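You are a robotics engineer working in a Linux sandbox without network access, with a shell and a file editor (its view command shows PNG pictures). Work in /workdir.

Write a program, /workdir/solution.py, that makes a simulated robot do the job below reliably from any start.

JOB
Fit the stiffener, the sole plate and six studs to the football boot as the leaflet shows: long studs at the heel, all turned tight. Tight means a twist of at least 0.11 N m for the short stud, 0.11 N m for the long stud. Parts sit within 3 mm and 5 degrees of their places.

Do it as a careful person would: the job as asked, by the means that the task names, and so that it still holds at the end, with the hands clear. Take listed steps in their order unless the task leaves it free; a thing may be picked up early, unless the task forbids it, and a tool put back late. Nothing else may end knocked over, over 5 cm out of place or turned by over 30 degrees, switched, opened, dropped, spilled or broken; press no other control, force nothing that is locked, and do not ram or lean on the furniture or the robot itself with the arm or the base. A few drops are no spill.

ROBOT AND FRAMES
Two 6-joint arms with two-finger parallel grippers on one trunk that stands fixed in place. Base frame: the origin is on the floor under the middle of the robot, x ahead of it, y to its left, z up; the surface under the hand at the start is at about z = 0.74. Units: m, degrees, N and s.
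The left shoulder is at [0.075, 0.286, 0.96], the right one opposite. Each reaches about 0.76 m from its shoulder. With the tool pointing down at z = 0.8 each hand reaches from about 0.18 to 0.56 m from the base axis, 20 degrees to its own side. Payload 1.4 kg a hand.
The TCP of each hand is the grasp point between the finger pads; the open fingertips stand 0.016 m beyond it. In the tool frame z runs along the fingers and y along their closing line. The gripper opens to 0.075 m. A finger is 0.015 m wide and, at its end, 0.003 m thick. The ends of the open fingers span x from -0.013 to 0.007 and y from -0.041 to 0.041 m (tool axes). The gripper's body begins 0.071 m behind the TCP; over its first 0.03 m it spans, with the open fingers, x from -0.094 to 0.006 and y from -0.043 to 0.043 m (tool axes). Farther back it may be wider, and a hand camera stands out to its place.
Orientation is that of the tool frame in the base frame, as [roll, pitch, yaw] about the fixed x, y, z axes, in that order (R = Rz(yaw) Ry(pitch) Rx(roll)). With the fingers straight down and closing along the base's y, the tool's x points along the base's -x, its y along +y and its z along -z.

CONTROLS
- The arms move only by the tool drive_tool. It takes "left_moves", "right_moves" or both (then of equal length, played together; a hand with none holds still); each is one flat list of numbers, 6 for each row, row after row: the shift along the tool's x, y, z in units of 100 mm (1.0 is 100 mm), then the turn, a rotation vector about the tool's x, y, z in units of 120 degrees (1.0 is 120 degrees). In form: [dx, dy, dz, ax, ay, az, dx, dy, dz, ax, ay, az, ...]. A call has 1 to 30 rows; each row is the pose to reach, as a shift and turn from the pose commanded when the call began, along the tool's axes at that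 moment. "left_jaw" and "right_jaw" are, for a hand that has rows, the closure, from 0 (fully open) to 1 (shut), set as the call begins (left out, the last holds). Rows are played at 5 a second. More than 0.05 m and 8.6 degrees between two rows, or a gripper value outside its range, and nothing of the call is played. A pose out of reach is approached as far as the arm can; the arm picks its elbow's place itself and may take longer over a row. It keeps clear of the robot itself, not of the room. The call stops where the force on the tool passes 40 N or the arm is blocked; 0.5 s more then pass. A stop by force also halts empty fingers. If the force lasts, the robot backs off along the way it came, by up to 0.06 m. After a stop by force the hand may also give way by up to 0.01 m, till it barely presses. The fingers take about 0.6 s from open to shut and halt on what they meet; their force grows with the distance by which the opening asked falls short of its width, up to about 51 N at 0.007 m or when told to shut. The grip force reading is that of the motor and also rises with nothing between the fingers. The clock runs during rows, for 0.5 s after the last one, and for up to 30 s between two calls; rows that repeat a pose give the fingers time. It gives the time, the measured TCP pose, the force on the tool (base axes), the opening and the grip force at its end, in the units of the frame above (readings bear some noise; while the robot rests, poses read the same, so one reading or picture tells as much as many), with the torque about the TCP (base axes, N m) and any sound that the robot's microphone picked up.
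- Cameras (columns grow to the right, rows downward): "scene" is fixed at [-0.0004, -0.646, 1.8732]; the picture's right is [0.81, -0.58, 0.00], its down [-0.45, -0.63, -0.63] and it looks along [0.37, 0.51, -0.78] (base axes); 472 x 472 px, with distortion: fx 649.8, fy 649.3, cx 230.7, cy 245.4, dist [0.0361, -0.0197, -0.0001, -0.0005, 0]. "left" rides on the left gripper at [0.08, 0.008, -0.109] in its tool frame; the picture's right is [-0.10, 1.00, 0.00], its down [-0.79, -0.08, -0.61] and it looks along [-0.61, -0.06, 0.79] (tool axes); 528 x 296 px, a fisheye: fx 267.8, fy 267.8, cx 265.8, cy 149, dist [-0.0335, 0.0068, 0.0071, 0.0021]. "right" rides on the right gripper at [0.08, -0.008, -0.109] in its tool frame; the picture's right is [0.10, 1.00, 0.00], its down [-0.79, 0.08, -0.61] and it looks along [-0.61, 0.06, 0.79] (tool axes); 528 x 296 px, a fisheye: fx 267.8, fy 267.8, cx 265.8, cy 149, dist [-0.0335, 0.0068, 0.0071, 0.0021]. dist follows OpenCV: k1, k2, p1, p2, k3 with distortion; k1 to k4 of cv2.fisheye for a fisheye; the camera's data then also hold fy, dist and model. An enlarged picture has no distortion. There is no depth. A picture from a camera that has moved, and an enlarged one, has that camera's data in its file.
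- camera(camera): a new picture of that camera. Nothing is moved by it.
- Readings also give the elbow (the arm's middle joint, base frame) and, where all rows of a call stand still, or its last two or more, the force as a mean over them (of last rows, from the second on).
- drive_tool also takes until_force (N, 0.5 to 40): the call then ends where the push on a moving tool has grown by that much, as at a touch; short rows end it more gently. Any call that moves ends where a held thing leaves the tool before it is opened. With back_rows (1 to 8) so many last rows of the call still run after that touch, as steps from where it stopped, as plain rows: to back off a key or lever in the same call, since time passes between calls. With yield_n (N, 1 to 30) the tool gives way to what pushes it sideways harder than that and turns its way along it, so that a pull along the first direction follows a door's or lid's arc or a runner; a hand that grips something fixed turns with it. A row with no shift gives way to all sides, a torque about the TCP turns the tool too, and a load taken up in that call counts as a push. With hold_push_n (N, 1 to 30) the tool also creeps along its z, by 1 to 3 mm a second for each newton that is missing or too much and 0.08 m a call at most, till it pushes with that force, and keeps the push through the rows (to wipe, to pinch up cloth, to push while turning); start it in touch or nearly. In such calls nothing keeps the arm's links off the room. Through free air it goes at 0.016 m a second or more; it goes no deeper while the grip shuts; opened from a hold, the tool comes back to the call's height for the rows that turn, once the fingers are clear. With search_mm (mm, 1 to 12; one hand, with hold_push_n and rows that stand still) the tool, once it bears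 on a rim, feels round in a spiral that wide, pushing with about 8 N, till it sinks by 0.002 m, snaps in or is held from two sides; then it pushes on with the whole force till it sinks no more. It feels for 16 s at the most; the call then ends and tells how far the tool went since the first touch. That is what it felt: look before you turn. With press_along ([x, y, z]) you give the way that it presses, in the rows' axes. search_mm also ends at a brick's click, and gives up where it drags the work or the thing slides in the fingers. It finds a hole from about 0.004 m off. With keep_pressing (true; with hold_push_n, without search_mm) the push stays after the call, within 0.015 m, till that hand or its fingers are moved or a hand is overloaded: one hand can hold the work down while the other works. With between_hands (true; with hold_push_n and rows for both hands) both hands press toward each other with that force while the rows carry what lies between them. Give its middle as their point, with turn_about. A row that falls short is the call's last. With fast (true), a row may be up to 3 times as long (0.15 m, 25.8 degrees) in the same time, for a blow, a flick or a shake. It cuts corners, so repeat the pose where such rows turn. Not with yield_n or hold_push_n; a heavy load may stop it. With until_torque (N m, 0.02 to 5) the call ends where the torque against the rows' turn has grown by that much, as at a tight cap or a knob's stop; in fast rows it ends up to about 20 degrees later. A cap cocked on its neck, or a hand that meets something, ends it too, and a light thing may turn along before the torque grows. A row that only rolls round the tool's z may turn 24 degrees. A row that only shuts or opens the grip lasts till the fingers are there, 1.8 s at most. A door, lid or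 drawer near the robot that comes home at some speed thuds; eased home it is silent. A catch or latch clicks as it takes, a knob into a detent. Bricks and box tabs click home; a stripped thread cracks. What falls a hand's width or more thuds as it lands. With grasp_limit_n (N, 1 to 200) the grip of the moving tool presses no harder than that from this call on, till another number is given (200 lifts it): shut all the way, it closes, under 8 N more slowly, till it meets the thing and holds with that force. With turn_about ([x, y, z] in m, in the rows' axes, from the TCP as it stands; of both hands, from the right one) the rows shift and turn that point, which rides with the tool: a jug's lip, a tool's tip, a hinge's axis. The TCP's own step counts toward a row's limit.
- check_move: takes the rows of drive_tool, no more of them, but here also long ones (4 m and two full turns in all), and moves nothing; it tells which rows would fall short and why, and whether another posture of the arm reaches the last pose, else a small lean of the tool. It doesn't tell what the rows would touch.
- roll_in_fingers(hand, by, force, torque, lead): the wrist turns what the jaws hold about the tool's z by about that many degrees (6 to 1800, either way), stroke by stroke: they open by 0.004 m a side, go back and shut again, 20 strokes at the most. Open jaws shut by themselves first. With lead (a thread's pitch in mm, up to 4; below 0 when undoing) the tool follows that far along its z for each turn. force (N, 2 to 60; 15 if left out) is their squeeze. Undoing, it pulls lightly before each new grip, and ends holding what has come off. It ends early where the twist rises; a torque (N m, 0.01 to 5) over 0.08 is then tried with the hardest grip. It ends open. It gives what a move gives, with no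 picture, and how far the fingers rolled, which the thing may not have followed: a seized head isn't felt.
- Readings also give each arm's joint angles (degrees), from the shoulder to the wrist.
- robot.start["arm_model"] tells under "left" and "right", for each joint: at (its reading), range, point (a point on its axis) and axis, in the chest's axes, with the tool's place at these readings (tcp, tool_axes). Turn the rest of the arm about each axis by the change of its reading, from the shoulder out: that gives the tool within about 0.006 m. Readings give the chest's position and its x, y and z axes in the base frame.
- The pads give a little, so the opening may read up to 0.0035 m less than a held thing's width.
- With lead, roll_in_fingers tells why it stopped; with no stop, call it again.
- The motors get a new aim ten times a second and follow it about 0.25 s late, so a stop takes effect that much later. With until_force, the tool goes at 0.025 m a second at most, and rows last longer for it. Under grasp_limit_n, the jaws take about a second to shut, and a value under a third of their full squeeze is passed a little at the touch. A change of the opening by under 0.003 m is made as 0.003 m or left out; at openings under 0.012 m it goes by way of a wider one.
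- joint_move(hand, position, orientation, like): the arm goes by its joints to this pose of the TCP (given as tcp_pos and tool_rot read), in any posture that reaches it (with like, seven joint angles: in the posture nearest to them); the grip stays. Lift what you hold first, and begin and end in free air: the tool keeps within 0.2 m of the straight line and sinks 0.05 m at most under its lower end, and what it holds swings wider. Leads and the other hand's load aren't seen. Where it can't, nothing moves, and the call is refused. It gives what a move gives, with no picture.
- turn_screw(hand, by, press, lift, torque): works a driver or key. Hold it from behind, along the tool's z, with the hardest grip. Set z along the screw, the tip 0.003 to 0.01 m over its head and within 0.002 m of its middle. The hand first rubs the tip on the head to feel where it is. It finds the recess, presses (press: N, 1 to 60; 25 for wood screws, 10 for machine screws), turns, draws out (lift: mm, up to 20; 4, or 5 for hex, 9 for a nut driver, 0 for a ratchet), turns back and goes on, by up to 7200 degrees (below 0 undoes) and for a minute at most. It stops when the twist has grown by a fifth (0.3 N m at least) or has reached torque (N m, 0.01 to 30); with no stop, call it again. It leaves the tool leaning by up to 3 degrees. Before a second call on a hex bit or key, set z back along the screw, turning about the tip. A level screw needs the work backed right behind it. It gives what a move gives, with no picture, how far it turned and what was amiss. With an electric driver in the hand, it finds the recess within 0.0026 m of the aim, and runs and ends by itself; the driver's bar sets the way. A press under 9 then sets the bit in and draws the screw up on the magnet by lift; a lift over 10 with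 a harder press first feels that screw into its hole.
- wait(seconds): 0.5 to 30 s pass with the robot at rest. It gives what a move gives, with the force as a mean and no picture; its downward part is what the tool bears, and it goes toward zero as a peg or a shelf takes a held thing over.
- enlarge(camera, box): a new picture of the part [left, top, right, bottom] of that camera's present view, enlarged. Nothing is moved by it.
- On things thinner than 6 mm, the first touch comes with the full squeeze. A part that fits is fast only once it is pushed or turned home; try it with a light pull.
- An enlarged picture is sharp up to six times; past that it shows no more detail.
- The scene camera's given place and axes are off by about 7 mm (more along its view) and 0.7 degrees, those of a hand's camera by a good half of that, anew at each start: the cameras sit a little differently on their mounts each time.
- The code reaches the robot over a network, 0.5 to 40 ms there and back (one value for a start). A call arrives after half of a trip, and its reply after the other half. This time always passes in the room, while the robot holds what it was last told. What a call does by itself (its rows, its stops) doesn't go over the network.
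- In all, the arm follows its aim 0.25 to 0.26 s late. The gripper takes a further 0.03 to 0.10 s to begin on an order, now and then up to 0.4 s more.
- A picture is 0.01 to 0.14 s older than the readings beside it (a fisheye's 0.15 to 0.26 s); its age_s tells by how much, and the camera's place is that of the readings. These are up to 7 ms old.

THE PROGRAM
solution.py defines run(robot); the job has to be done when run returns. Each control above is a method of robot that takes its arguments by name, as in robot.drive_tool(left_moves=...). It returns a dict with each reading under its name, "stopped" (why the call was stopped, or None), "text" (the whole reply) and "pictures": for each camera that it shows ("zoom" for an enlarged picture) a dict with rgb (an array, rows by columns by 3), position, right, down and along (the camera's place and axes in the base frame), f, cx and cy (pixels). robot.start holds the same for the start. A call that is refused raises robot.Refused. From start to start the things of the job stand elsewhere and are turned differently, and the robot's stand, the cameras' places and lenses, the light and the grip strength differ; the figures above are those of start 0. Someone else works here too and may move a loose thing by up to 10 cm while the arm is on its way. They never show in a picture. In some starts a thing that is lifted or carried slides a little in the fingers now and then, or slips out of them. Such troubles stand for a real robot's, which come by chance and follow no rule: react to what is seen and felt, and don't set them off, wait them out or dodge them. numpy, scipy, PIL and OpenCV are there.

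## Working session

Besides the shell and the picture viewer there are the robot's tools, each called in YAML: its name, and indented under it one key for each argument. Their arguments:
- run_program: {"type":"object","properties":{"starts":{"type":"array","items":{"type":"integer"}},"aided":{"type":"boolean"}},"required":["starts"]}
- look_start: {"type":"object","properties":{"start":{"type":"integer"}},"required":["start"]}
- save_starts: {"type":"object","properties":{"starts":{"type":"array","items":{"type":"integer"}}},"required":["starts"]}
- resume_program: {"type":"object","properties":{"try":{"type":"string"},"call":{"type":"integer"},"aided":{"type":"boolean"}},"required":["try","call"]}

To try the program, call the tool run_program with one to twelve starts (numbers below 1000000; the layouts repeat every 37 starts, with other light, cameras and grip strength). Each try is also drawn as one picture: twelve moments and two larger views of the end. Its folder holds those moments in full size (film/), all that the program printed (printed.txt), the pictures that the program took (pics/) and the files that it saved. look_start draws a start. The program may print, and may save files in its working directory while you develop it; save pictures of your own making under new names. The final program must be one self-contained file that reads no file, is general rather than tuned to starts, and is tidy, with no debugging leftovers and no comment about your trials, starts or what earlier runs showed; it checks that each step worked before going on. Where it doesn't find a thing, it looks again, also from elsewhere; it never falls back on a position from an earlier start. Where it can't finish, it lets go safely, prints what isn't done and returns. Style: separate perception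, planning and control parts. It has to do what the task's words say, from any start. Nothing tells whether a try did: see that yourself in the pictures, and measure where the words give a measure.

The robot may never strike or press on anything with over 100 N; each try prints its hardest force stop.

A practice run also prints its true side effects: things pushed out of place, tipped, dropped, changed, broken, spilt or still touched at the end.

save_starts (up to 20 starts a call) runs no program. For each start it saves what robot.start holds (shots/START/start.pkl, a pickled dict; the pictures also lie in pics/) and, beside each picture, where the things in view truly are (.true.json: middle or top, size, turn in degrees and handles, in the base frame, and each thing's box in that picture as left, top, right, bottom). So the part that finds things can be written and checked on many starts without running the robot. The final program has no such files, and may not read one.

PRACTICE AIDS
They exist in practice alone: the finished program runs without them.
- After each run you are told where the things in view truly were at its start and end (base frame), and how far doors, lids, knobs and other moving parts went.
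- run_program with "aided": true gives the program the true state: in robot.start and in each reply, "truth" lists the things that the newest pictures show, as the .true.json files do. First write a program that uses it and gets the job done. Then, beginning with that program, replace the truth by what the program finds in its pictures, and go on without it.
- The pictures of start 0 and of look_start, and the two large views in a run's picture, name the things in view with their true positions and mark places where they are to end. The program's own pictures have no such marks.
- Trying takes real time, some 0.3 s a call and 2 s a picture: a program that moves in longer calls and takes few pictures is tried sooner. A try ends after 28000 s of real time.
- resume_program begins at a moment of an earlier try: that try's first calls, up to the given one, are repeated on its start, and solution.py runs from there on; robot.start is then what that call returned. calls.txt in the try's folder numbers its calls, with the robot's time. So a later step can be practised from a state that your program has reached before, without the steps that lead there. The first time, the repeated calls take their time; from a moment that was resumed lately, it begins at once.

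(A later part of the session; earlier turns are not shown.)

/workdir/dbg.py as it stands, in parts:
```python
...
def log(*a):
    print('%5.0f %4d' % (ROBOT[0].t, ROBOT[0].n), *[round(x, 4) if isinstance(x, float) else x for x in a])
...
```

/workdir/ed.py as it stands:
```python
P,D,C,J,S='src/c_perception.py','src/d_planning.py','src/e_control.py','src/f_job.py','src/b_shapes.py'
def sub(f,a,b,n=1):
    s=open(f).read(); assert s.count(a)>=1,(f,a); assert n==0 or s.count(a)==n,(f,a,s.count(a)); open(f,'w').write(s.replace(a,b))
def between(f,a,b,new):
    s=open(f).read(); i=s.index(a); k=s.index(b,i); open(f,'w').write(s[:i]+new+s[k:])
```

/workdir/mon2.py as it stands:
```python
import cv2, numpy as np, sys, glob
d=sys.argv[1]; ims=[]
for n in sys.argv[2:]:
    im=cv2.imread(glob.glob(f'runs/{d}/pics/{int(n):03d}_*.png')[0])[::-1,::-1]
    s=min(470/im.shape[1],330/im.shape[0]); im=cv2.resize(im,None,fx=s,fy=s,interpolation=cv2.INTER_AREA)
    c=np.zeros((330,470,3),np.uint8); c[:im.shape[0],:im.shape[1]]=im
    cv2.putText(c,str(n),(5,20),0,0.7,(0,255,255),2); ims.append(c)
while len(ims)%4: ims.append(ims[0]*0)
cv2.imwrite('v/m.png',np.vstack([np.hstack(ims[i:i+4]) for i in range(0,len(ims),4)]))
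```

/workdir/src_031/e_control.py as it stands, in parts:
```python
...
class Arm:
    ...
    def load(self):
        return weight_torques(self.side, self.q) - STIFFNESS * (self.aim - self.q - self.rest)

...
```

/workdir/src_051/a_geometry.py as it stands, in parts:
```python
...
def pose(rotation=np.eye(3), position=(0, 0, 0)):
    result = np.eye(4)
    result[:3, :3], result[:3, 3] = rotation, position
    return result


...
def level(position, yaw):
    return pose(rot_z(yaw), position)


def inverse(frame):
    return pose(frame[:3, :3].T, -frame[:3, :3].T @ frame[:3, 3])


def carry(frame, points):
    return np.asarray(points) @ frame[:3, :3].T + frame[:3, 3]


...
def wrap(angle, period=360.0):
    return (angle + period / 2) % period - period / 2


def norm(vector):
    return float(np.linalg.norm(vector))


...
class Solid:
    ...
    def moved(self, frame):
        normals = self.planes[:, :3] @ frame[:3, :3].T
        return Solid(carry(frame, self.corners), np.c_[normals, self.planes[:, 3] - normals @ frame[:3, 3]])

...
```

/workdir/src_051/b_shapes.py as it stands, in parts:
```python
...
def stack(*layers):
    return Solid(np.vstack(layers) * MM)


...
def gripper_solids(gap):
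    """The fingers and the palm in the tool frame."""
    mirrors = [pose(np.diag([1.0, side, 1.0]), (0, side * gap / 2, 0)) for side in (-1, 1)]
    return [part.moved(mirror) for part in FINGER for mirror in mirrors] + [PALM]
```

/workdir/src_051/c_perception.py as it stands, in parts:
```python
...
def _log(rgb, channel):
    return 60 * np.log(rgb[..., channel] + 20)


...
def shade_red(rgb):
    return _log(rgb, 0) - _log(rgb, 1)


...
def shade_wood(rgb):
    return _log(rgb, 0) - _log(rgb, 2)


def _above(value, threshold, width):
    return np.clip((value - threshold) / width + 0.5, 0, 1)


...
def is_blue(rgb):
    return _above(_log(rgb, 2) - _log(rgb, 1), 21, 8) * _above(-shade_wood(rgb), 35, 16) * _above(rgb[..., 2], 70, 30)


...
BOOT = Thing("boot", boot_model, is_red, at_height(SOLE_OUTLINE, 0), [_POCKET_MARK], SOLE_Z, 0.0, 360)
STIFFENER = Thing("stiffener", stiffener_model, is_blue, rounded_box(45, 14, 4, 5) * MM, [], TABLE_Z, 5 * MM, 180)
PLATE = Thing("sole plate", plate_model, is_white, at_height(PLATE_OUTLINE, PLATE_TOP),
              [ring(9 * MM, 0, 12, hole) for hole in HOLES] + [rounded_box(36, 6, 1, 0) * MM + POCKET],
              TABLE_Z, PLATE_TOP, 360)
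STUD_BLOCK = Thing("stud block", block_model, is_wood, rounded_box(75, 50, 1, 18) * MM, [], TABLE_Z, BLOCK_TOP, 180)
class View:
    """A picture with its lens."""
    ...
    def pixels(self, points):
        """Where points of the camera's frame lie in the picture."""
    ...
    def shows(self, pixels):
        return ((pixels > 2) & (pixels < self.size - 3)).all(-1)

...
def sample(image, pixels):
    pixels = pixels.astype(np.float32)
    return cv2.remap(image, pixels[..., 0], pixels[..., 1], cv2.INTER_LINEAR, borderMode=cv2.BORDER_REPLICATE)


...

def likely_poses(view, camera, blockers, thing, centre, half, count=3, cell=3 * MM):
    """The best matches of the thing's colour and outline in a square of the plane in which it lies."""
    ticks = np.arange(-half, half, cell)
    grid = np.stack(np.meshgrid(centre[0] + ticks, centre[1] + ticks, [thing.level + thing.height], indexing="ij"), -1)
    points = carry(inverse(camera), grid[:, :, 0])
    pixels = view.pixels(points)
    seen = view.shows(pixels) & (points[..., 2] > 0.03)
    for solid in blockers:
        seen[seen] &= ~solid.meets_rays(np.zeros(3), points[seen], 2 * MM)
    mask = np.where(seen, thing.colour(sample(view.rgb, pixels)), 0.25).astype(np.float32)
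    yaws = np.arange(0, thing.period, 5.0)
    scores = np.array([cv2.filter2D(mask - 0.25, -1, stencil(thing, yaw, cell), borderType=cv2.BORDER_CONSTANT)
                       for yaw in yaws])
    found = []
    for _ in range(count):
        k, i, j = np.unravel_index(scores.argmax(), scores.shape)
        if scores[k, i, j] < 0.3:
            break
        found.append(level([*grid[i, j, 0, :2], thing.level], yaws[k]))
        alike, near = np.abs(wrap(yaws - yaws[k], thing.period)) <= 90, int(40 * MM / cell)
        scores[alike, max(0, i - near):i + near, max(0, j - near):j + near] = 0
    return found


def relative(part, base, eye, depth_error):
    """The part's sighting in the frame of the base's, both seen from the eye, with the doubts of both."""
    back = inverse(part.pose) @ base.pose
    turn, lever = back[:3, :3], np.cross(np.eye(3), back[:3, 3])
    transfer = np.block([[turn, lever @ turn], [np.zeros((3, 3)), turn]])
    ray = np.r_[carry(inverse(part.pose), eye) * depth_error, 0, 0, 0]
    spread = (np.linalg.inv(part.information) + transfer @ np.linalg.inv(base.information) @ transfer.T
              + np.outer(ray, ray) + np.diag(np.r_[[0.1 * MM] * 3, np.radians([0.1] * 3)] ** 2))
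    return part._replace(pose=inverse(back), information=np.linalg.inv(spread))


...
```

View /workdir/v/m2.png

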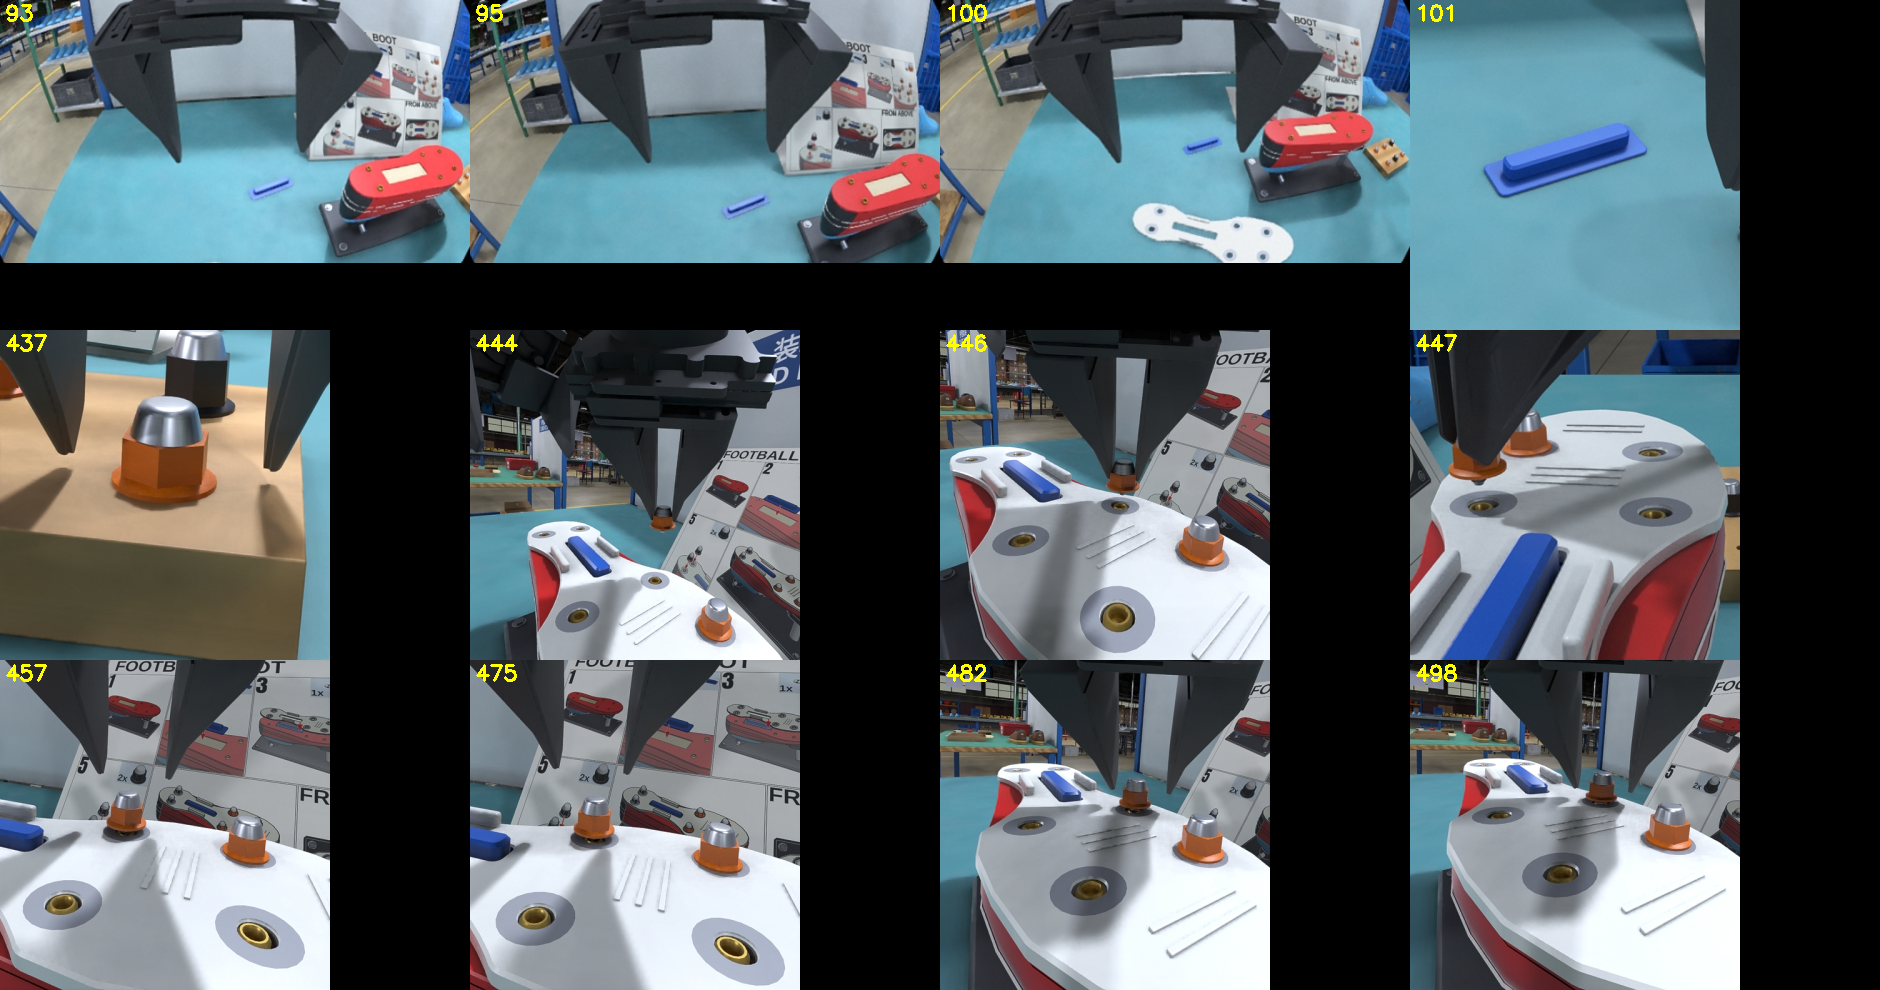

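```bash
cd /workdir && cat > an54.py <<'E'
from lib import *
import json
def pic(path):
    p=json.load(open(path[:-4]+'.json')); p['rgb']=cv2.imread(path)[...,::-1]
    l,_,r=np.linalg.svd(np.array([p['right'],p['down'],p['along']]).T)
    return View(p), pose(l@r,p['position'])
if __name__=='__main__':
  rows=[]
  for d in sorted(glob.glob('runs/0[45]*')+glob.glob('runs/03[5-9]*')):
    R=sorted(glob.glob(d+'/pics/[0-9][0-9][0-9]_right.png'))
    if len(R)<2: continue
    L=[f for f in sorted(glob.glob(d+'/pics/[0-9][0-9][0-9]_left.png')) if f>R[1]]
    if not L or int(L[0][-12:-9])>130: continue
    v,cam=pic(L[0]); rgb=v.rgb
    ticks=np.arange(-.2,.2,.002)
    grid=np.stack(np.meshgrid(0.6+ticks,0.33+ticks,[0.745],indexing='ij'),-1)[:,:,0]
    px=v.pixels(carry(inverse(cam),grid)); im=sample(rgb,px); ok=v.shows(px)
    lg=60*np.log(im+20); bg=lg[...,2]-lg[...,1]; br=lg[...,2]-lg[...,0]
    s=cv2.GaussianBlur(np.where(ok&(br>15),bg,0).astype(np.float32),(0,0),4); i,j=np.unravel_index(s.argmax(),s.shape)
    tab=np.median(im[ok],0); tl=60*np.log(tab+20)
    w=(slice(max(0,i-40),i+40),slice(max(0,j-40),j+40)); m=(bg[w]>(s.max()+tl[2]-tl[1])/2)&ok[w]&(br[w]>15)
    rows.append((np.percentile(bg[w][m],50),L[0],np.median(im[w][m],0),np.percentile(bg[w][m],[25,50]),np.percentile(br[w][m],[25,50]),m.sum(),tab,tl[2]-tl[1],tl[2]-tl[0],is_blue(im[w][m]).mean()))
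  rows.sort(key=lambda r:r[0])
  for r in rows[:12]+rows[-4:]: print(*[round(float(x),2) if np.ndim(x)==0 and not isinstance(x,str) else x for x in r[1:]])
  print(len(rows),'table bg',np.percentile([r[7] for r in rows],[0,5,50,95,100]),'isblue',np.percentile([r[9] for r in rows],[0,2,5,10,50]))
E
python an54.py
```

```text
runs/051_start112/pics/091_left.png [ 73.22 122.91 141.89] [7.28 7.43] [30.48 31.88] 382.0 [114.   178.22 202.  ] 6.8 30.29 0.0
runs/053_start408/pics/092_left.png [129.27 164.95 213.37] [ 9.87 10.93] [21.41 26.78] 264.0 [100.24 162.72 189.49] 8.2 33.31 0.02
runs/052_start302/pics/091_left.png [131.14 162.06 212.46] [13.75 16.28] [22.17 25.05] 318.0 [145.39 216.47 232.75] 4.0 25.45 0.28
runs/051_start242/pics/091_left.png [131.67 164.87 221.48] [14.66 17.52] [24.34 28.13] 332.0 [152.33 228.75 244.39] 3.66 25.68 0.34
runs/054_start315/pics/091_left.png [122.09 154.28 210.48] [14.67 17.73] [25.87 28.91] 326.0 [127.74 195.03 212.95] 4.8 27.32 0.33
runs/054_start353/pics/091_left.png [115.73 140.71 194.64] [15.57 18.48] [24.86 28.37] 440.0 [109.02 171.37 190.56] 5.74 29.39 0.25
runs/047_start205/pics/091_left.png [110.44 137.69 195.91] [16.74 19.34] [26.66 30.69] 384.0 [110.35 175.97 198.88] 6.63 31.1 0.36
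runs/051_start205/pics/091_left.png [109.17 137.12 195.84] [16.84 19.85] [26.92 31.22] 388.0 [110.42 175.76 198.73] 6.66 31.03 0.37
runs/052_start300/pics/091_left.png [114.11 139.66 199.53] [16.48 19.86] [25.24 31.29] 360.0 [112.41 173.42 189.94] 4.92 27.66 0.3
runs/047_start208/pics/091_left.png [ 98.29 118.92 171.69] [17.85 19.9 ] [26.32 28.9 ] 460.0 [ 97.66 143.04 160.89] 6.23 25.81 0.32
runs/047_start204/pics/092_left.png [119.64 150.69 214.89] [17.35 20.09] [27.68 32.3 ] 386.0 [ 99.25 161.3  190.87] 9.06 34.2 0.33
runs/048_start205/pics/091_left.png [108.53 134.76 196.28] [17.08 20.15] [27.69 31.83] 361.0 [110.84 176.75 199.81] 6.65 31.13 0.39
runs/051_start146/pics/091_left.png [ 62.12  98.8  180.64] [29.24 32.99] [48.95 55.44] 649.0 [ 91.72 148.47 173.  ] 8.16 32.8 0.99
runs/051_start109/pics/091_left.png [ 66.82 103.35 193.91] [29.56 33.26] [48.85 55.13] 678.0 [ 99.09 160.02 184.29] 7.59 32.38 0.99
runs/052_start301/pics/091_left.png [ 70.21 113.55 209.29] [29.47 33.52] [50.73 56.14] 566.0 [111.99 174.72 205.2 ] 8.73 32.05 0.99
runs/054_start321/pics/090_left.png [ 63.85 103.75 193.86] [30.6  34.87] [52.95 57.78] 635.0 [ 96.97 157.36 189.88] 10.1 35.07 1.0
58 table bg [ 1.39  3.38  6.59  9.09 10.1 ] isblue [0.   0.05 0.27 0.33 0.77]
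```

```bash
cd /workdir && cat > an55.py <<'E'
from lib import *
from an54 import pic
import sys
src=open('src/c_perception.py').read(); a=src.index('def likely_poses'); b=src.index('def relative')
exec(src[a:b].replace('def likely_poses','def scored').replace('< 0.3:','< -1:').replace('found.append(level([*grid[i, j, 0, :2], thing.level], yaws[k]))','found.append(np.r_[scores[k,i,j],grid[i,j,0,:2],yaws[k]])'))
def cases():
  seen=set()
  for d in sorted(glob.glob('runs/0[345]*'))[::-1]:
    st=d.split('start')[-1]
    R=sorted(glob.glob(d+'/pics/[0-9][0-9][0-9]_right.png')); L0=sorted(glob.glob(d+'/pics/[0-9][0-9][0-9]_left.png'))
    if len(R)<3 or st in seen: continue
    L=[f for f in L0 if f>R[1]]
    if len(L)<2 or int(L[0][-12:-9])>130: continue
    seen.add(st)
    B=[f for f in R if f>L[0] and not os.path.exists(f.replace('_right','_x')) and not glob.glob(d+'/pics/%03d_scene.png'%(int(f[-13:-10])-2))]
    if not B: continue
    P=[f for f in L if f<B[0]][-1]
    yield st,dict(bootl=L0[1],bootr=R[1],stiff=L[0],plate=P,block=B[0])
mount={s:pose(np.array(a).T,p) for s,a,p in (('left',[[-.1,1,0],[-.79,-.08,-.61],[-.61,-.06,.79]],[.08,.008,-.109]),('right',[[.1,1,0],[-.79,.08,-.61],[-.61,.06,.79]],[.08,-.008,-.109]))}
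def score(f,thing,centre):
    v,cam=pic(f); side='left' if 'left' in f else 'right'
    bl=[s.moved(np.linalg.inv(mount[side])) for s in gripper_solids(0.075)]
    return scored(v,cam,bl,thing,centre,0.36)
if __name__=='__main__':
    C=list(cases()); print(len(C))
    for key,thing,c in (('stiff',STIFFENER,[.6,.3]),('plate',PLATE,[.44,.3]),('block',STUD_BLOCK,[.46,-.25]),('bootl',BOOT,[.5,0]),('bootr',BOOT,[.5,0])):
        rows=sorted([(score(F[key],thing,c),st,F[key]) for st,F in C],key=lambda r:r[0][0][0])
        print(key,np.percentile([r[0][0][0] for r in rows],[0,5,20,50]),'second',np.percentile([r[0][1][0] for r in rows],[50,100]))
        for r in rows[:5]: print('  ',r[2],r[0][0],r[0][1])
E
time python an55.py
```

```text
53
stiff [0.15 0.15 0.22 0.56] second [0.3  0.45]
   runs/053_start408/pics/092_left.png [0.15 0.77 0.42 5.  ] [  0.14   0.78   0.14 175.  ]
   runs/051_start112/pics/091_left.png [0.15 0.77 0.41 5.  ] [  0.14   0.79   0.13 175.  ]
   runs/052_start302/pics/091_left.png [0.15 0.82 0.41 5.  ] [  0.14   0.83   0.11 175.  ]
   runs/052_start308/pics/092_left.png [0.15 0.77 0.41 0.  ] [ 0.15  0.56  0.25 65.  ]
   runs/054_start315/pics/091_left.png [  0.16   0.58   0.22 115.  ] [0.15 0.73 0.41 0.  ]
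plate [0.47 0.55 0.6  0.64] second [0.35 0.37]
   runs/047_start207/pics/172_left.png [  0.47   0.58   0.31 275.  ] [ 0.31  0.55  0.32 70.  ]
   runs/053_start400/pics/150_left.png [  0.52   0.38   0.29 295.  ] [  0.36   0.43   0.18 110.  ]
   runs/054_start318/pics/174_left.png [  0.52   0.53   0.3  275.  ] [  0.31   0.57   0.16 120.  ]
   runs/054_start310/pics/168_left.png [  0.56   0.38   0.21 260.  ] [  0.29   0.39   0.25 260.  ]
   runs/053_start402/pics/148_left.png [  0.56   0.4    0.29 245.  ] [ 0.31  0.42  0.34 65.  ]
block [0.13 0.45 0.6  0.76] second [0.44 0.51]
   runs/052_start308/pics/203_right.png [ 0.13  0.48 -0.29 75.  ] [  0.12   0.67  -0.38 145.  ]
   runs/053_start309/pics/199_right.png [ 0.15  0.51 -0.25 80.  ] [  0.12   0.72  -0.37 145.  ]
   runs/054_start320/pics/236_right.png [  0.41   0.48  -0.3  125.  ] [ 0.22  0.52 -0.31 35.  ]
   runs/054_start310/pics/250_right.png [ 0.47  0.47 -0.28 90.  ] [ 0.29  0.48 -0.33 90.  ]
   runs/051_start146/pics/243_right.png [  0.5    0.59  -0.28 125.  ] [ 0.43  0.63 -0.31 60.  ]
bootl [0.43 0.44 0.49 0.57] second [0.42 0.45]
   runs/047_start211/pics/007_left.png [  0.43   0.58  -0.04 265.  ] [  0.4    0.66  -0.19 140.  ]
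   runs/054_start320/pics/007_left.png [  0.43   0.54  -0.01 285.  ] [  0.42   0.61  -0.16 140.  ]
   runs/053_start405/pics/007_left.png [  0.44   0.54  -0.04 290.  ] [  0.4    0.6   -0.19 135.  ]
   runs/053_start331/pics/007_left.png [  0.45   0.54  -0.04 290.  ] [  0.41   0.61  -0.19 135.  ]
   runs/054_start318/pics/007_left.png [  0.45   0.56  -0.08 270.  ] [  0.41   0.55  -0.04 285.  ]
bootr [0.34 0.38 0.47 0.54] second [0.39 0.48]
   runs/051_start242/pics/051_right.png [  0.34   0.5   -0.03 270.  ] [  0.31   0.55   0.07 220.  ]
   runs/051_start112/pics/051_right.png [  0.37   0.52  -0.01 270.  ] [  0.31   0.55   0.1  230.  ]
   runs/054_start312/pics/051_right.png [  0.37   0.51  -0.02 270.  ] [  0.31   0.55   0.09 230.  ]
   runs/052_start308/pics/051_right.png [  0.39   0.52  -0.02 265.  ] [ 0.33  0.52  0.04 90.  ]
   runs/051_start205/pics/051_right.png [  0.4    0.5   -0.04 270.  ] [  0.29   0.54   0.07 235.  ]
real	0m51.986s
user	1m21.430s
sys	0m1.405s
```

```bash
cd /workdir && python - <<'E'
import cv2, numpy as np
F='053_start408/pics/092_left 051_start112/pics/091_left 052_start302/pics/091_left 052_start308/pics/203_right 053_start309/pics/199_right 054_start320/pics/236_right 051_start242/pics/051_right 047_start211/pics/007_left 047_start207/pics/172_left'.split()
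ims=[cv2.resize(cv2.imread(f'runs/{f}.png')[::-1,::-1],None,fx=1.2,fy=1.2) for f in F]
cv2.imwrite('v/m.png',np.vstack([np.hstack(ims[i:i+3]) for i in range(0,9,3)]))
E
```

```text
(no output)
```

View /workdir/v/m.png

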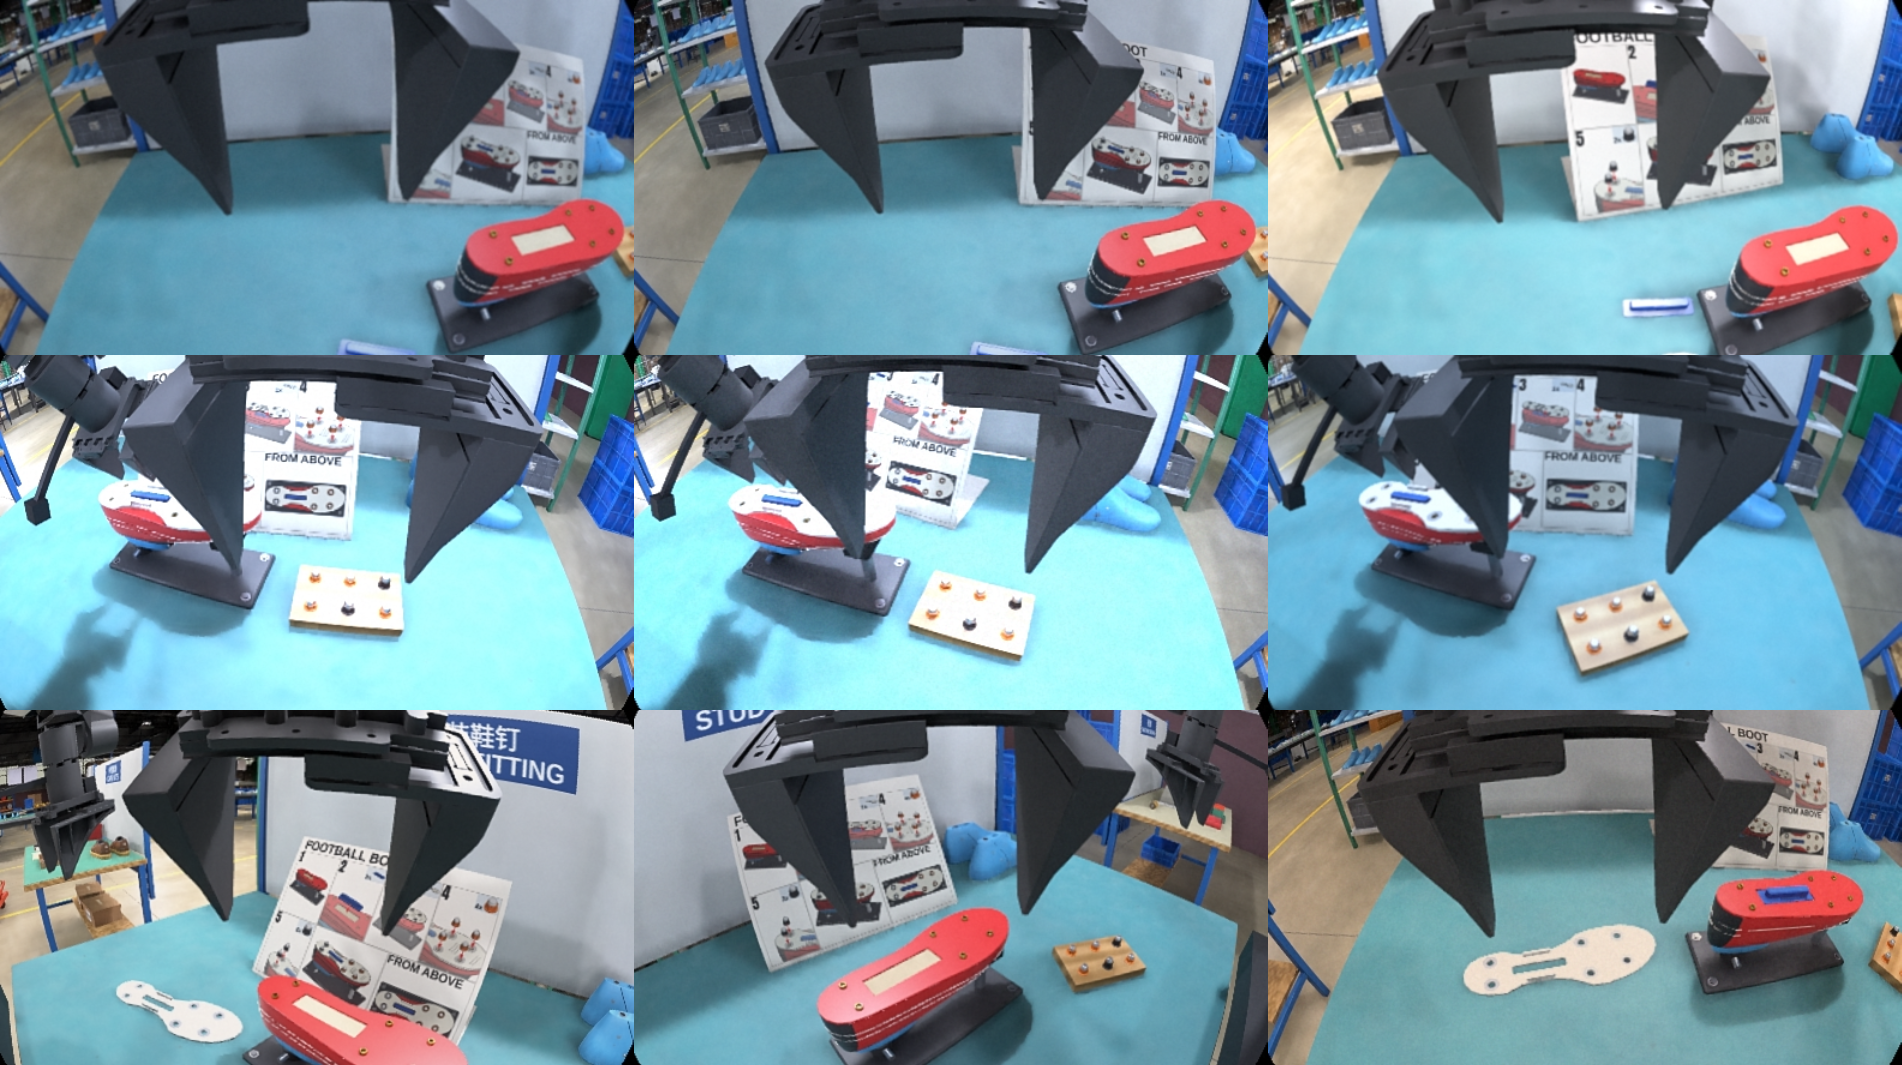

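```bash
cd /workdir && python - <<'E'
import glob,re,itertools,collections
out=[]
for d in sorted(glob.glob('runs/04[347]*')+glob.glob('runs/05*')):
    F=sorted((int(f.split('/')[-1].split('_')[0]),f.split('_')[-1][0]) for f in glob.glob(d+'/pics/*.png'))
    s=''.join(k for n,k in F if n>0)
    s=re.sub(r'slr','!',s); s=re.sub(r'z{9,}',' ',s); s=s.replace('z','.')
    out.append(d[5:]+': '+s)
print('\n'.join(o for o in out if len(re.findall('[lr]',o.split(': ')[1]))>5)); print(len(out))
E
```

```text
047_start200: ..l r l..l l r 
047_start202: ..l r l..l l r 
047_start204: ..l r lll l r 
047_start205: ..l r lll l r 
047_start207: ..l r l l......l r 
047_start208: ..l r lll l r 
047_start210: ..l r l..l l r 
047_start211: ..l r lll l r 
051_start109: ..l r l !l l r 
051_start112: ..l r lllll l......ll r 
051_start119: ..l r l..l l r 
051_start183: ..l r l l........!l r 
051_start205: ..l r lll l r 
051_start242: ..l r lll l !ll........!ll r 
052_start300: ..l r lll l r 
052_start302: ..l r lllll l r..r 
052_start304: ..l r l..l l r r 
052_start305: ..l r lll l r 
052_start307: ..l r l..l..lll l r 
052_start308: ..l r llll l rrrrr..rrrr 
052_start309: ..l r l....l l rrrr 
052_start316: ..l r lll l r 
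053_start304: ..l r l..l l r 
053_start309: ..l r l l rrrr 
053_start405: ..l r l !l l r 
053_start406: ..l r llll l r 
053_start408: ..l r lllll l......ll r 
054_start311: ..l r l..l l l r 
054_start312: ..l r l l ll........ll r 
054_start315: ..l r lll l r 
054_start317: ..l r l l l........ll r 
054_start319: ..l r lll l r r 
054_start321: ..l r l..l l r 
054_start353: ..l r lll l r 
78
```

```bash
cd /workdir && L=$(ls runs/052_start308/pics | grep png | sed 's/_.*//' | sort -n | awk '$1>=203' | head -16); echo $L; python mon2.py 052_start308 $L
```

```text
203 206 208 210 212 213 214 216 218 221 223 224 225 227 228 229
```

View /workdir/v/m.png

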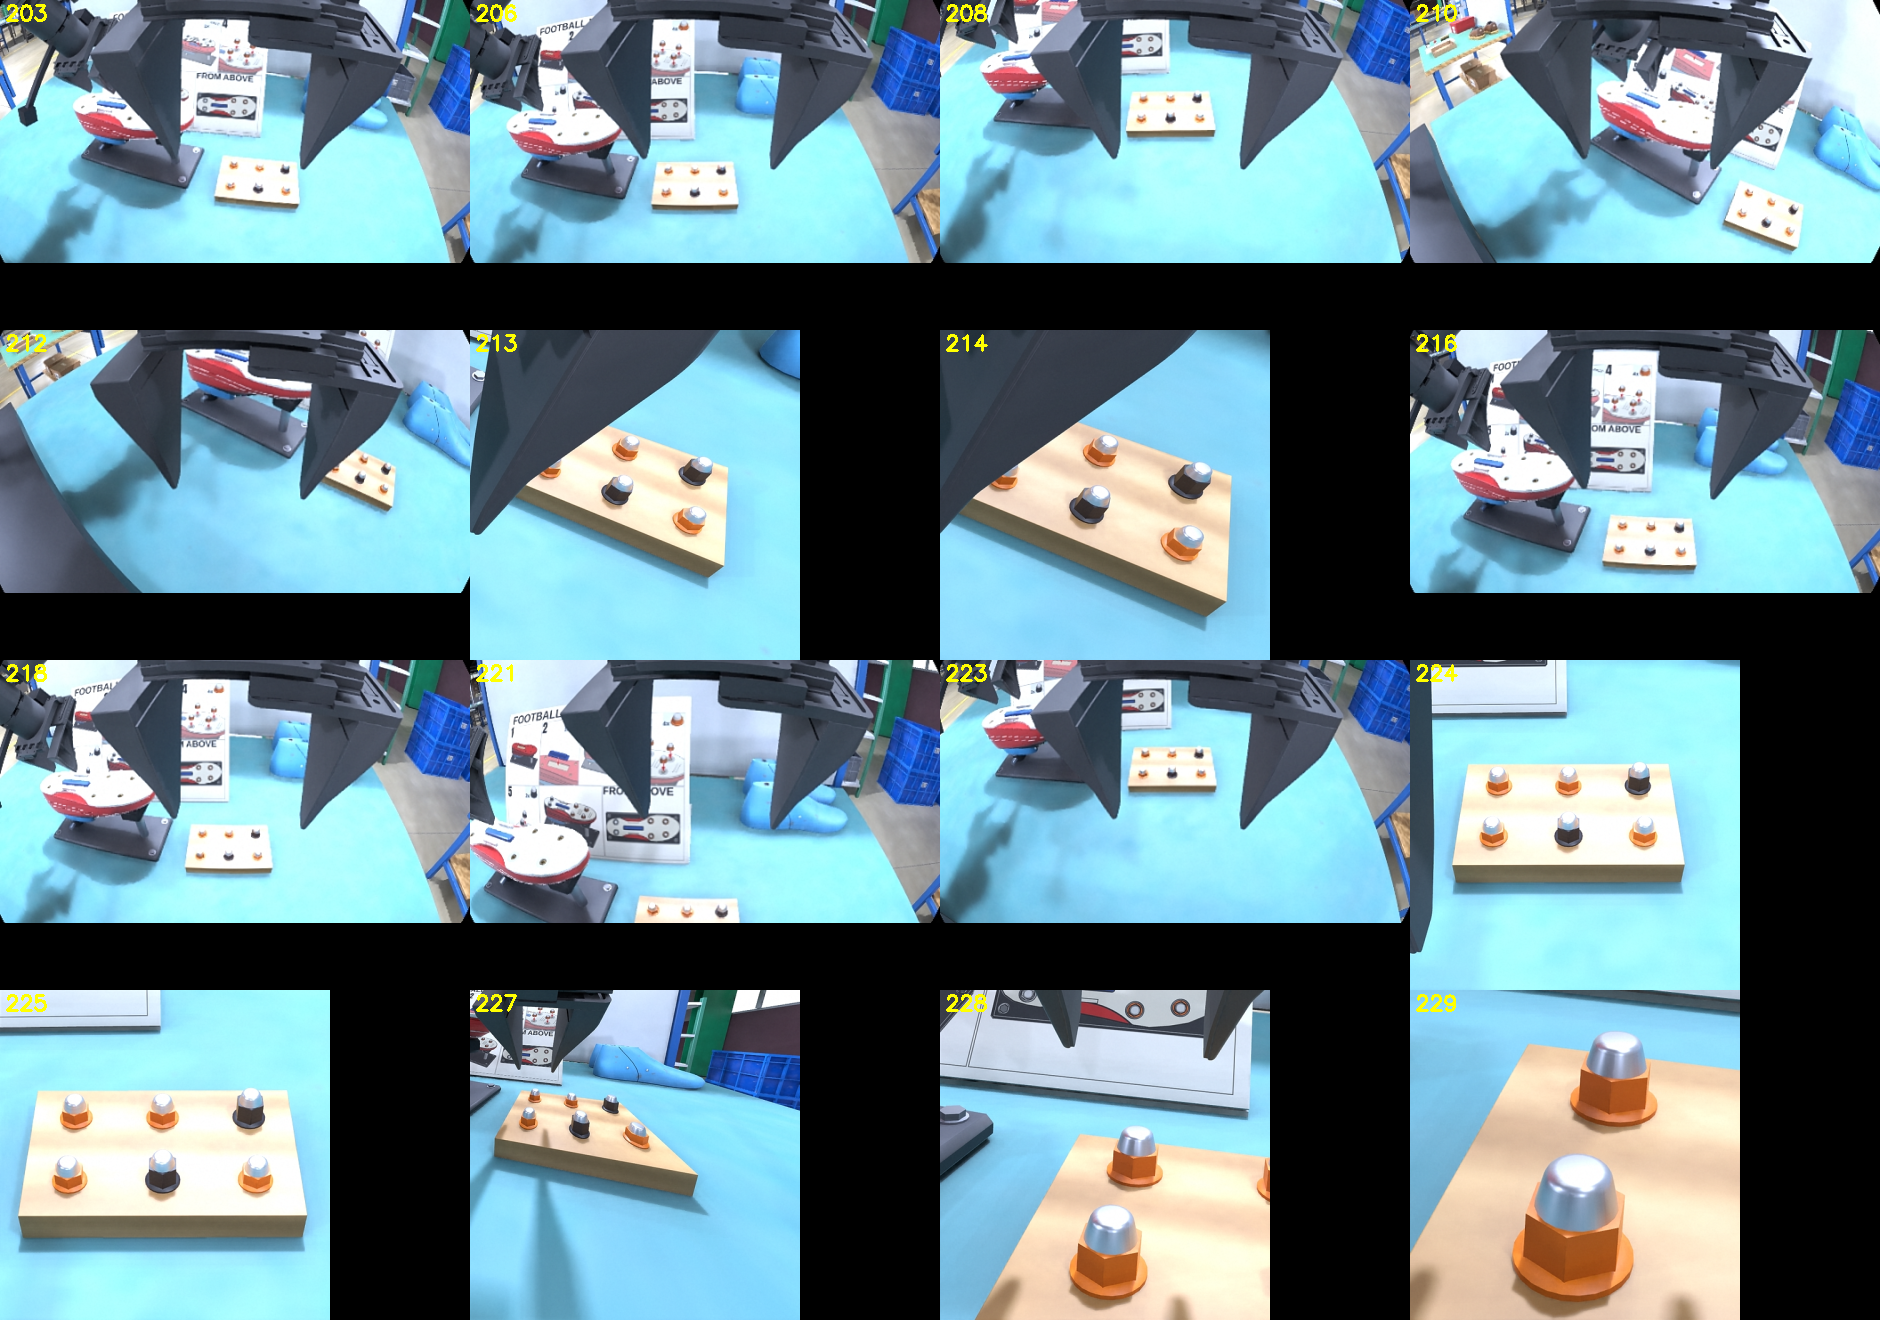

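```bash
cd /workdir && cat > an56.py <<'E'
from an55 import *
from lib import _log,_above
def red2(rgb): return _above(shade_red(rgb),24,20)*_above(shade_wood(rgb),15,20)
def blue2(rgb): return _above(_log(rgb,2)-_log(rgb,1),17,22)*_above(-shade_wood(rgb),12,16)*_above(rgb[...,2],70,30)
def white2(rgb): return _above(shade_red(rgb),-12,14)*_above(-shade_wood(rgb),-22,14)*_above(rgb[...,1],110,60)
def wood2(rgb): return _above(shade_wood(rgb),-3,20)*_above(-shade_red(rgb),-36,10)*_above(rgb[...,0],95,40)
C=list(cases())
VAR=[(1,1,1),(1.35,1.35,1.35),(.7,.7,.7),(1.1,1,.9),(.9,1,1.1),(1,1.08,1),(1,.92,1)]
def sc(v,cam,side,thing,c,g,rgb0):
    v.rgb=np.clip(rgb0*np.float32(g),0,255)
    bl=[s.moved(np.linalg.inv(mount[side])) for s in gripper_solids(0.075)]
    return scored(v,cam,bl,thing,c,0.36)
T=dict(stiff=(STIFFENER,blue2,[.6,.3]),plate=(PLATE,white2,[.44,.3]),block=(STUD_BLOCK,wood2,[.46,-.25]),bootl=(BOOT,red2,[.5,0]),bootr=(BOOT,red2,[.5,0]))
cv2.setNumThreads(1)
for key in sys.argv[1:]:
    thing,new,c=T[key]; S=[]
    for st,F in C:
        v,cam=pic(F[key]); rgb0=v.rgb; side='left' if 'left' in F[key] else 'right'
        ref=sc(v,cam,side,thing._replace(colour=new),c,VAR[0],rgb0)[0]
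        if ref[0]<0.25: print('  low',F[key],ref); continue
        def hit(t,g): return max([r[0] for r in sc(v,cam,side,t,c,g,rgb0) if norm(r[1:3]-ref[1:3])<0.018 and abs(wrap(r[3]-ref[3],t.period))<11],default=0)
        S.append([[hit(t,g) for g in VAR] for t in (thing,thing._replace(colour=new))])
    S=np.array(S); print(key,len(S))
    print(' old miss',(S[:,0]<0.3).sum(0),'p5',np.percentile(S[:,0],5,axis=0))
    print(' new miss',(S[:,1]<0.2).sum(0),'p5',np.percentile(S[:,1],5,axis=0),'min',S[:,1].min(0))
E
export OMP_NUM_THREADS=1 OPENBLAS_NUM_THREADS=1; (python an56.py stiff plate > /tmp/a.txt 2>&1 & python an56.py block bootl bootr > /tmp/b.txt 2>&1; wait); cat /tmp/a.txt /tmp/b.txt
```

```text
  low runs/053_start408/pics/092_left.png [  0.11   0.78   0.11 140.  ]
  low runs/051_start112/pics/091_left.png [0.14 0.77 0.41 5.  ]
stiff 51
 old miss [14 22 14 23  5 16 13] p5 [0.  0.  0.  0.  0.1 0.  0. ]
 new miss [0 5 0 5 0 3 0] p5 [0.33 0.08 0.31 0.07 0.32 0.22 0.32] min [0.27 0.   0.26 0.   0.28 0.   0.3 ]
plate 53
 old miss [0 1 0 3 0 0 0] p5 [0.55 0.5  0.57 0.19 0.55 0.57 0.51]
 new miss [0 0 0 1 0 0 0] p5 [0.51 0.47 0.55 0.38 0.49 0.56 0.41] min [0.38 0.22 0.49 0.   0.38 0.49 0.25]
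block 53
 old miss [ 4 29  5  0 40  4  4] p5 [0.09 0.   0.   0.53 0.   0.09 0.09]
 new miss [0 0 1 0 3 0 0] p5 [0.54 0.44 0.51 0.56 0.2  0.54 0.54] min [0.53 0.39 0.   0.56 0.   0.53 0.53]
bootl 53
 old miss [ 7 16  8  5  8  9  7] p5 [0. 0. 0. 0. 0. 0. 0.]
 new miss [ 0 13  1  3  8  3  4] p5 [0.46 0.   0.45 0.27 0.   0.26 0.  ] min [0.44 0.   0.   0.   0.   0.   0.  ]
bootr 53
 old miss [ 0 18  0  0  6  0  0] p5 [0.38 0.   0.37 0.41 0.16 0.35 0.4 ]
 new miss [0 7 0 0 0 0 0] p5 [0.44 0.   0.43 0.45 0.36 0.42 0.45] min [0.4  0.   0.39 0.42 0.32 0.37 0.42]
```

```bash
cd /workdir && for f in runs/039*/log.txt runs/04*/log.txt runs/05*/log.txt; do echo "$(echo $f | cut -c6-18) $(grep 'spot boot' $f | awk '{printf "%s %s %s yaw %s; ", $4, $(NF-1), $NF, $(NF-4)}') cal $(grep ' calibrate ' $f | awk '{print $(NF-1)}' | sort | head -2 | tr '\n' ' ')"; done | awk '{if ($3<0.8 || $8<0.8 || NF>14 || $(NF-1)<0.7) print}'; for f in runs/039*/log.txt runs/04*/log.txt runs/05*/log.txt; do grep -H -E 'spot s' $f | awk '$(NF-1)<0.9' | cut -c6-150; done
```

```text
039_start17/l l 0.88 325 yaw -88.1; r 0.74 279 yaw -91.5;  cal 0.77 0.77 
039_start18/l l 0.78 298 yaw -87.7; r 0.68 261 yaw -94.4;  cal 0.73 0.80 
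039_start19/l l 0.85 294 yaw -91.5; r 0.73 284 yaw -94.2;  cal 0.77 0.80 
039_start22/l l 0.90 322 yaw -95.2; r 0.65 254 yaw -88.2;  cal 0.68 0.68 
039_start24/l l 0.89 335 yaw -87.4; r 0.75 269 yaw -89.1;  cal 0.75 0.75 
039_start26/l l 0.90 319 yaw -88.2; r 0.73 279 yaw -89.9;  cal 0.78 0.81 
039_start27/l l 0.84 315 yaw -90.8; r 0.71 274 yaw -92.9;  cal 0.75 0.82 
039_start28/l l 0.78 286 yaw -90.0; r 0.74 276 yaw -90.3;  cal 0.80 0.81 
039_start29/l l 0.68 249 yaw -91.9; r 0.75 283 yaw -89.3;  cal 0.71 0.73 
039_start32/l l 0.86 318 yaw -91.8; r 0.76 295 yaw -93.0;  cal 0.81 0.82 
039_start6/lo l 0.90 346 yaw -89.3; r 0.77 291 yaw -90.9;  cal 0.79 0.84 
043_start100/ l 0.88 306 yaw -88.1; r 0.75 284 yaw -90.0;  cal 0.88 0.89 
043_start101/ l 0.88 329 yaw -91.0; r 0.77 297 yaw -92.9;  cal 0.83 0.85 
043_start102/ l 0.68 254 yaw -89.5; r 0.67 251 yaw -90.4;  cal 0.75 0.77 
043_start105/ l 0.85 316 yaw -91.3; r 0.75 290 yaw -90.5;  cal 0.73 0.75 
043_start106/ l 0.75 274 yaw -91.9; r 0.68 264 yaw -93.3;  cal 0.66 0.67 
043_start107/ l 0.80 307 yaw -89.7; r 0.77 269 yaw -87.7;  cal 0.79 0.82 
043_start108/ l 0.84 311 yaw -87.9; r 0.73 279 yaw -89.5;  cal 0.74 0.78 
043_start110/ l 0.90 334 yaw -86.6; r 0.78 287 yaw -90.2;  cal 0.83 0.88 
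043_start111/ l 0.72 273 yaw -86.7; r 0.74 273 yaw -89.5;  cal 0.82 0.82 
044_start117/ l 0.91 332 yaw -89.4; r 0.74 288 yaw -91.2;  cal 0.78 0.85 
044_start129/ l 0.74 285 yaw -88.0; r 0.66 251 yaw -94.7;  cal 0.70 0.74 
044_start130/ l 0.75 260 yaw -91.3; r 0.73 284 yaw -94.6;  cal 0.76 0.76 
044_start133/ l 0.88 328 yaw -94.7; r 0.73 285 yaw -88.1;  cal 0.77 0.80 
044_start135/ l 0.86 320 yaw -87.4; r 0.76 285 yaw -88.6;  cal 0.73 0.77 
044_start137/ l 0.90 314 yaw -88.0; r 0.75 285 yaw -89.5;  cal 0.60 0.82 
044_start140/ l 0.87 319 yaw -92.6; r 0.78 291 yaw -89.5;  cal 0.78 0.80 
044_start146/ l 0.92 335 yaw -91.5; r 0.77 263 yaw -90.5;  cal 0.74 0.77 
048_start205/ l 0.83 318 yaw -91.2; r 0.75 270 yaw -90.2;  cal 0.82 0.84 
051_start112/ l 0.84 319 yaw -87.5; r 0.69 255 yaw -89.1;  cal 0.68 0.77 
051_start119/ l 0.75 281 yaw -87.0; r 0.72 266 yaw -88.7;  cal 0.78 0.80 
051_start124/ l 0.69 259 yaw -89.9; r 0.79 305 yaw -92.5;  cal 0.71 0.72 
051_start125/ l 0.85 317 yaw -89.0; r 0.78 291 yaw -89.2;  cal 0.77 0.82 
051_start146/ l 0.92 337 yaw -91.6; r 0.77 274 yaw -90.5;  cal 0.74 0.80 
051_start183/ l 0.77 284 yaw -91.2; r 0.82 283 yaw -90.3;  cal 0.69 0.76 
051_start205/ l 0.83 318 yaw -91.2; r 0.76 271 yaw -90.3;  cal 0.82 0.84 
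051_start242/ l 0.79 300 yaw -91.3; r 0.81 290 yaw -90.4;  cal 0.83 0.85 
053_start304/ l 0.77 290 yaw -86.5; r 0.67 247 yaw -88.8;  cal 0.71 0.73 
053_start309/ l 0.76 283 yaw -89.6; r 0.77 299 yaw -92.6;  cal 0.77 0.78 
053_start331/ l 0.92 354 yaw -91.5; r 0.79 265 yaw -91.2;  cal 0.77 0.79 
053_start401/ l 0.84 312 yaw -91.7; r 0.76 296 yaw -90.0;  cal 0.74 0.75 
053_start402/ l 0.74 272 yaw -91.6; r 0.77 302 yaw -93.3;  cal 0.75 0.85 
053_start403/ l 0.71 275 yaw -88.8; r 0.67 236 yaw -87.2;  cal 0.68 0.76 
053_start404/ l 0.84 323 yaw -88.1; r 0.73 275 yaw -89.0;  cal 0.76 0.76 
053_start405/ l 0.93 355 yaw -92.0; r 0.77 262 yaw -90.4;  cal 0.72 0.73 
053_start406/ l 0.84 312 yaw -86.8; r 0.68 258 yaw -89.7;  cal 0.67 0.70 
053_start407/ l 0.84 315 yaw -86.5; r 0.70 258 yaw -89.5;  cal 0.79 0.80 
053_start408/ l 0.84 320 yaw -87.8; r 0.76 285 yaw -89.3;  cal 0.78 0.78 
039_start19/log.txt:  241  209   o102 r spot stud block [ 409.46 -192.21  740.72] yaw 104.0 tilt 0.8 0.89 119
```

```bash
cd /workdir && python - <<'E'
from ed import *
sub('an56.py',"return _above(shade_red(rgb),-12,14)*_above(-shade_wood(rgb),-22,14)*_above(rgb[...,1],110,60)","return _above(shade_red(rgb),-11,8)*_above(-shade_wood(rgb),-21,12)*_above(rgb[...,1],130,60)")
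sub('an56.py',"_above(shade_wood(rgb),-3,20)","_above(shade_wood(rgb),-4,24)")
E
export OMP_NUM_THREADS=1 OPENBLAS_NUM_THREADS=1; (python an56.py plate > /tmp/a.txt 2>&1 & python an56.py block > /tmp/b.txt 2>&1; wait); cat /tmp/a.txt /tmp/b.txt; python - <<'E'
import cv2, numpy as np
ims=[cv2.resize(cv2.imread(f'runs/054_start312/pics/{n}_zoom.png')[::-1,::-1],(600,600))[150:450] for n in (169,170,177,178,245,246,250,251)]
cv2.imwrite('v/m.png',np.vstack([np.hstack(ims[i:i+2]) for i in range(0,8,2)]))
E
```

```text
plate 53
 old miss [0 1 0 3 0 0 0] p5 [0.55 0.5  0.57 0.19 0.55 0.57 0.51]
 new miss [0 0 0 1 0 0 0] p5 [0.54 0.5  0.58 0.48 0.55 0.57 0.5 ] min [0.47 0.22 0.42 0.   0.32 0.51 0.36]
block 53
 old miss [ 3 29  5  0 40  3  3] p5 [0.3  0.   0.   0.53 0.   0.3  0.29]
 new miss [0 0 1 0 1 0 0] p5 [0.54 0.45 0.51 0.56 0.37 0.54 0.54] min [0.53 0.36 0.   0.52 0.   0.53 0.53]
```

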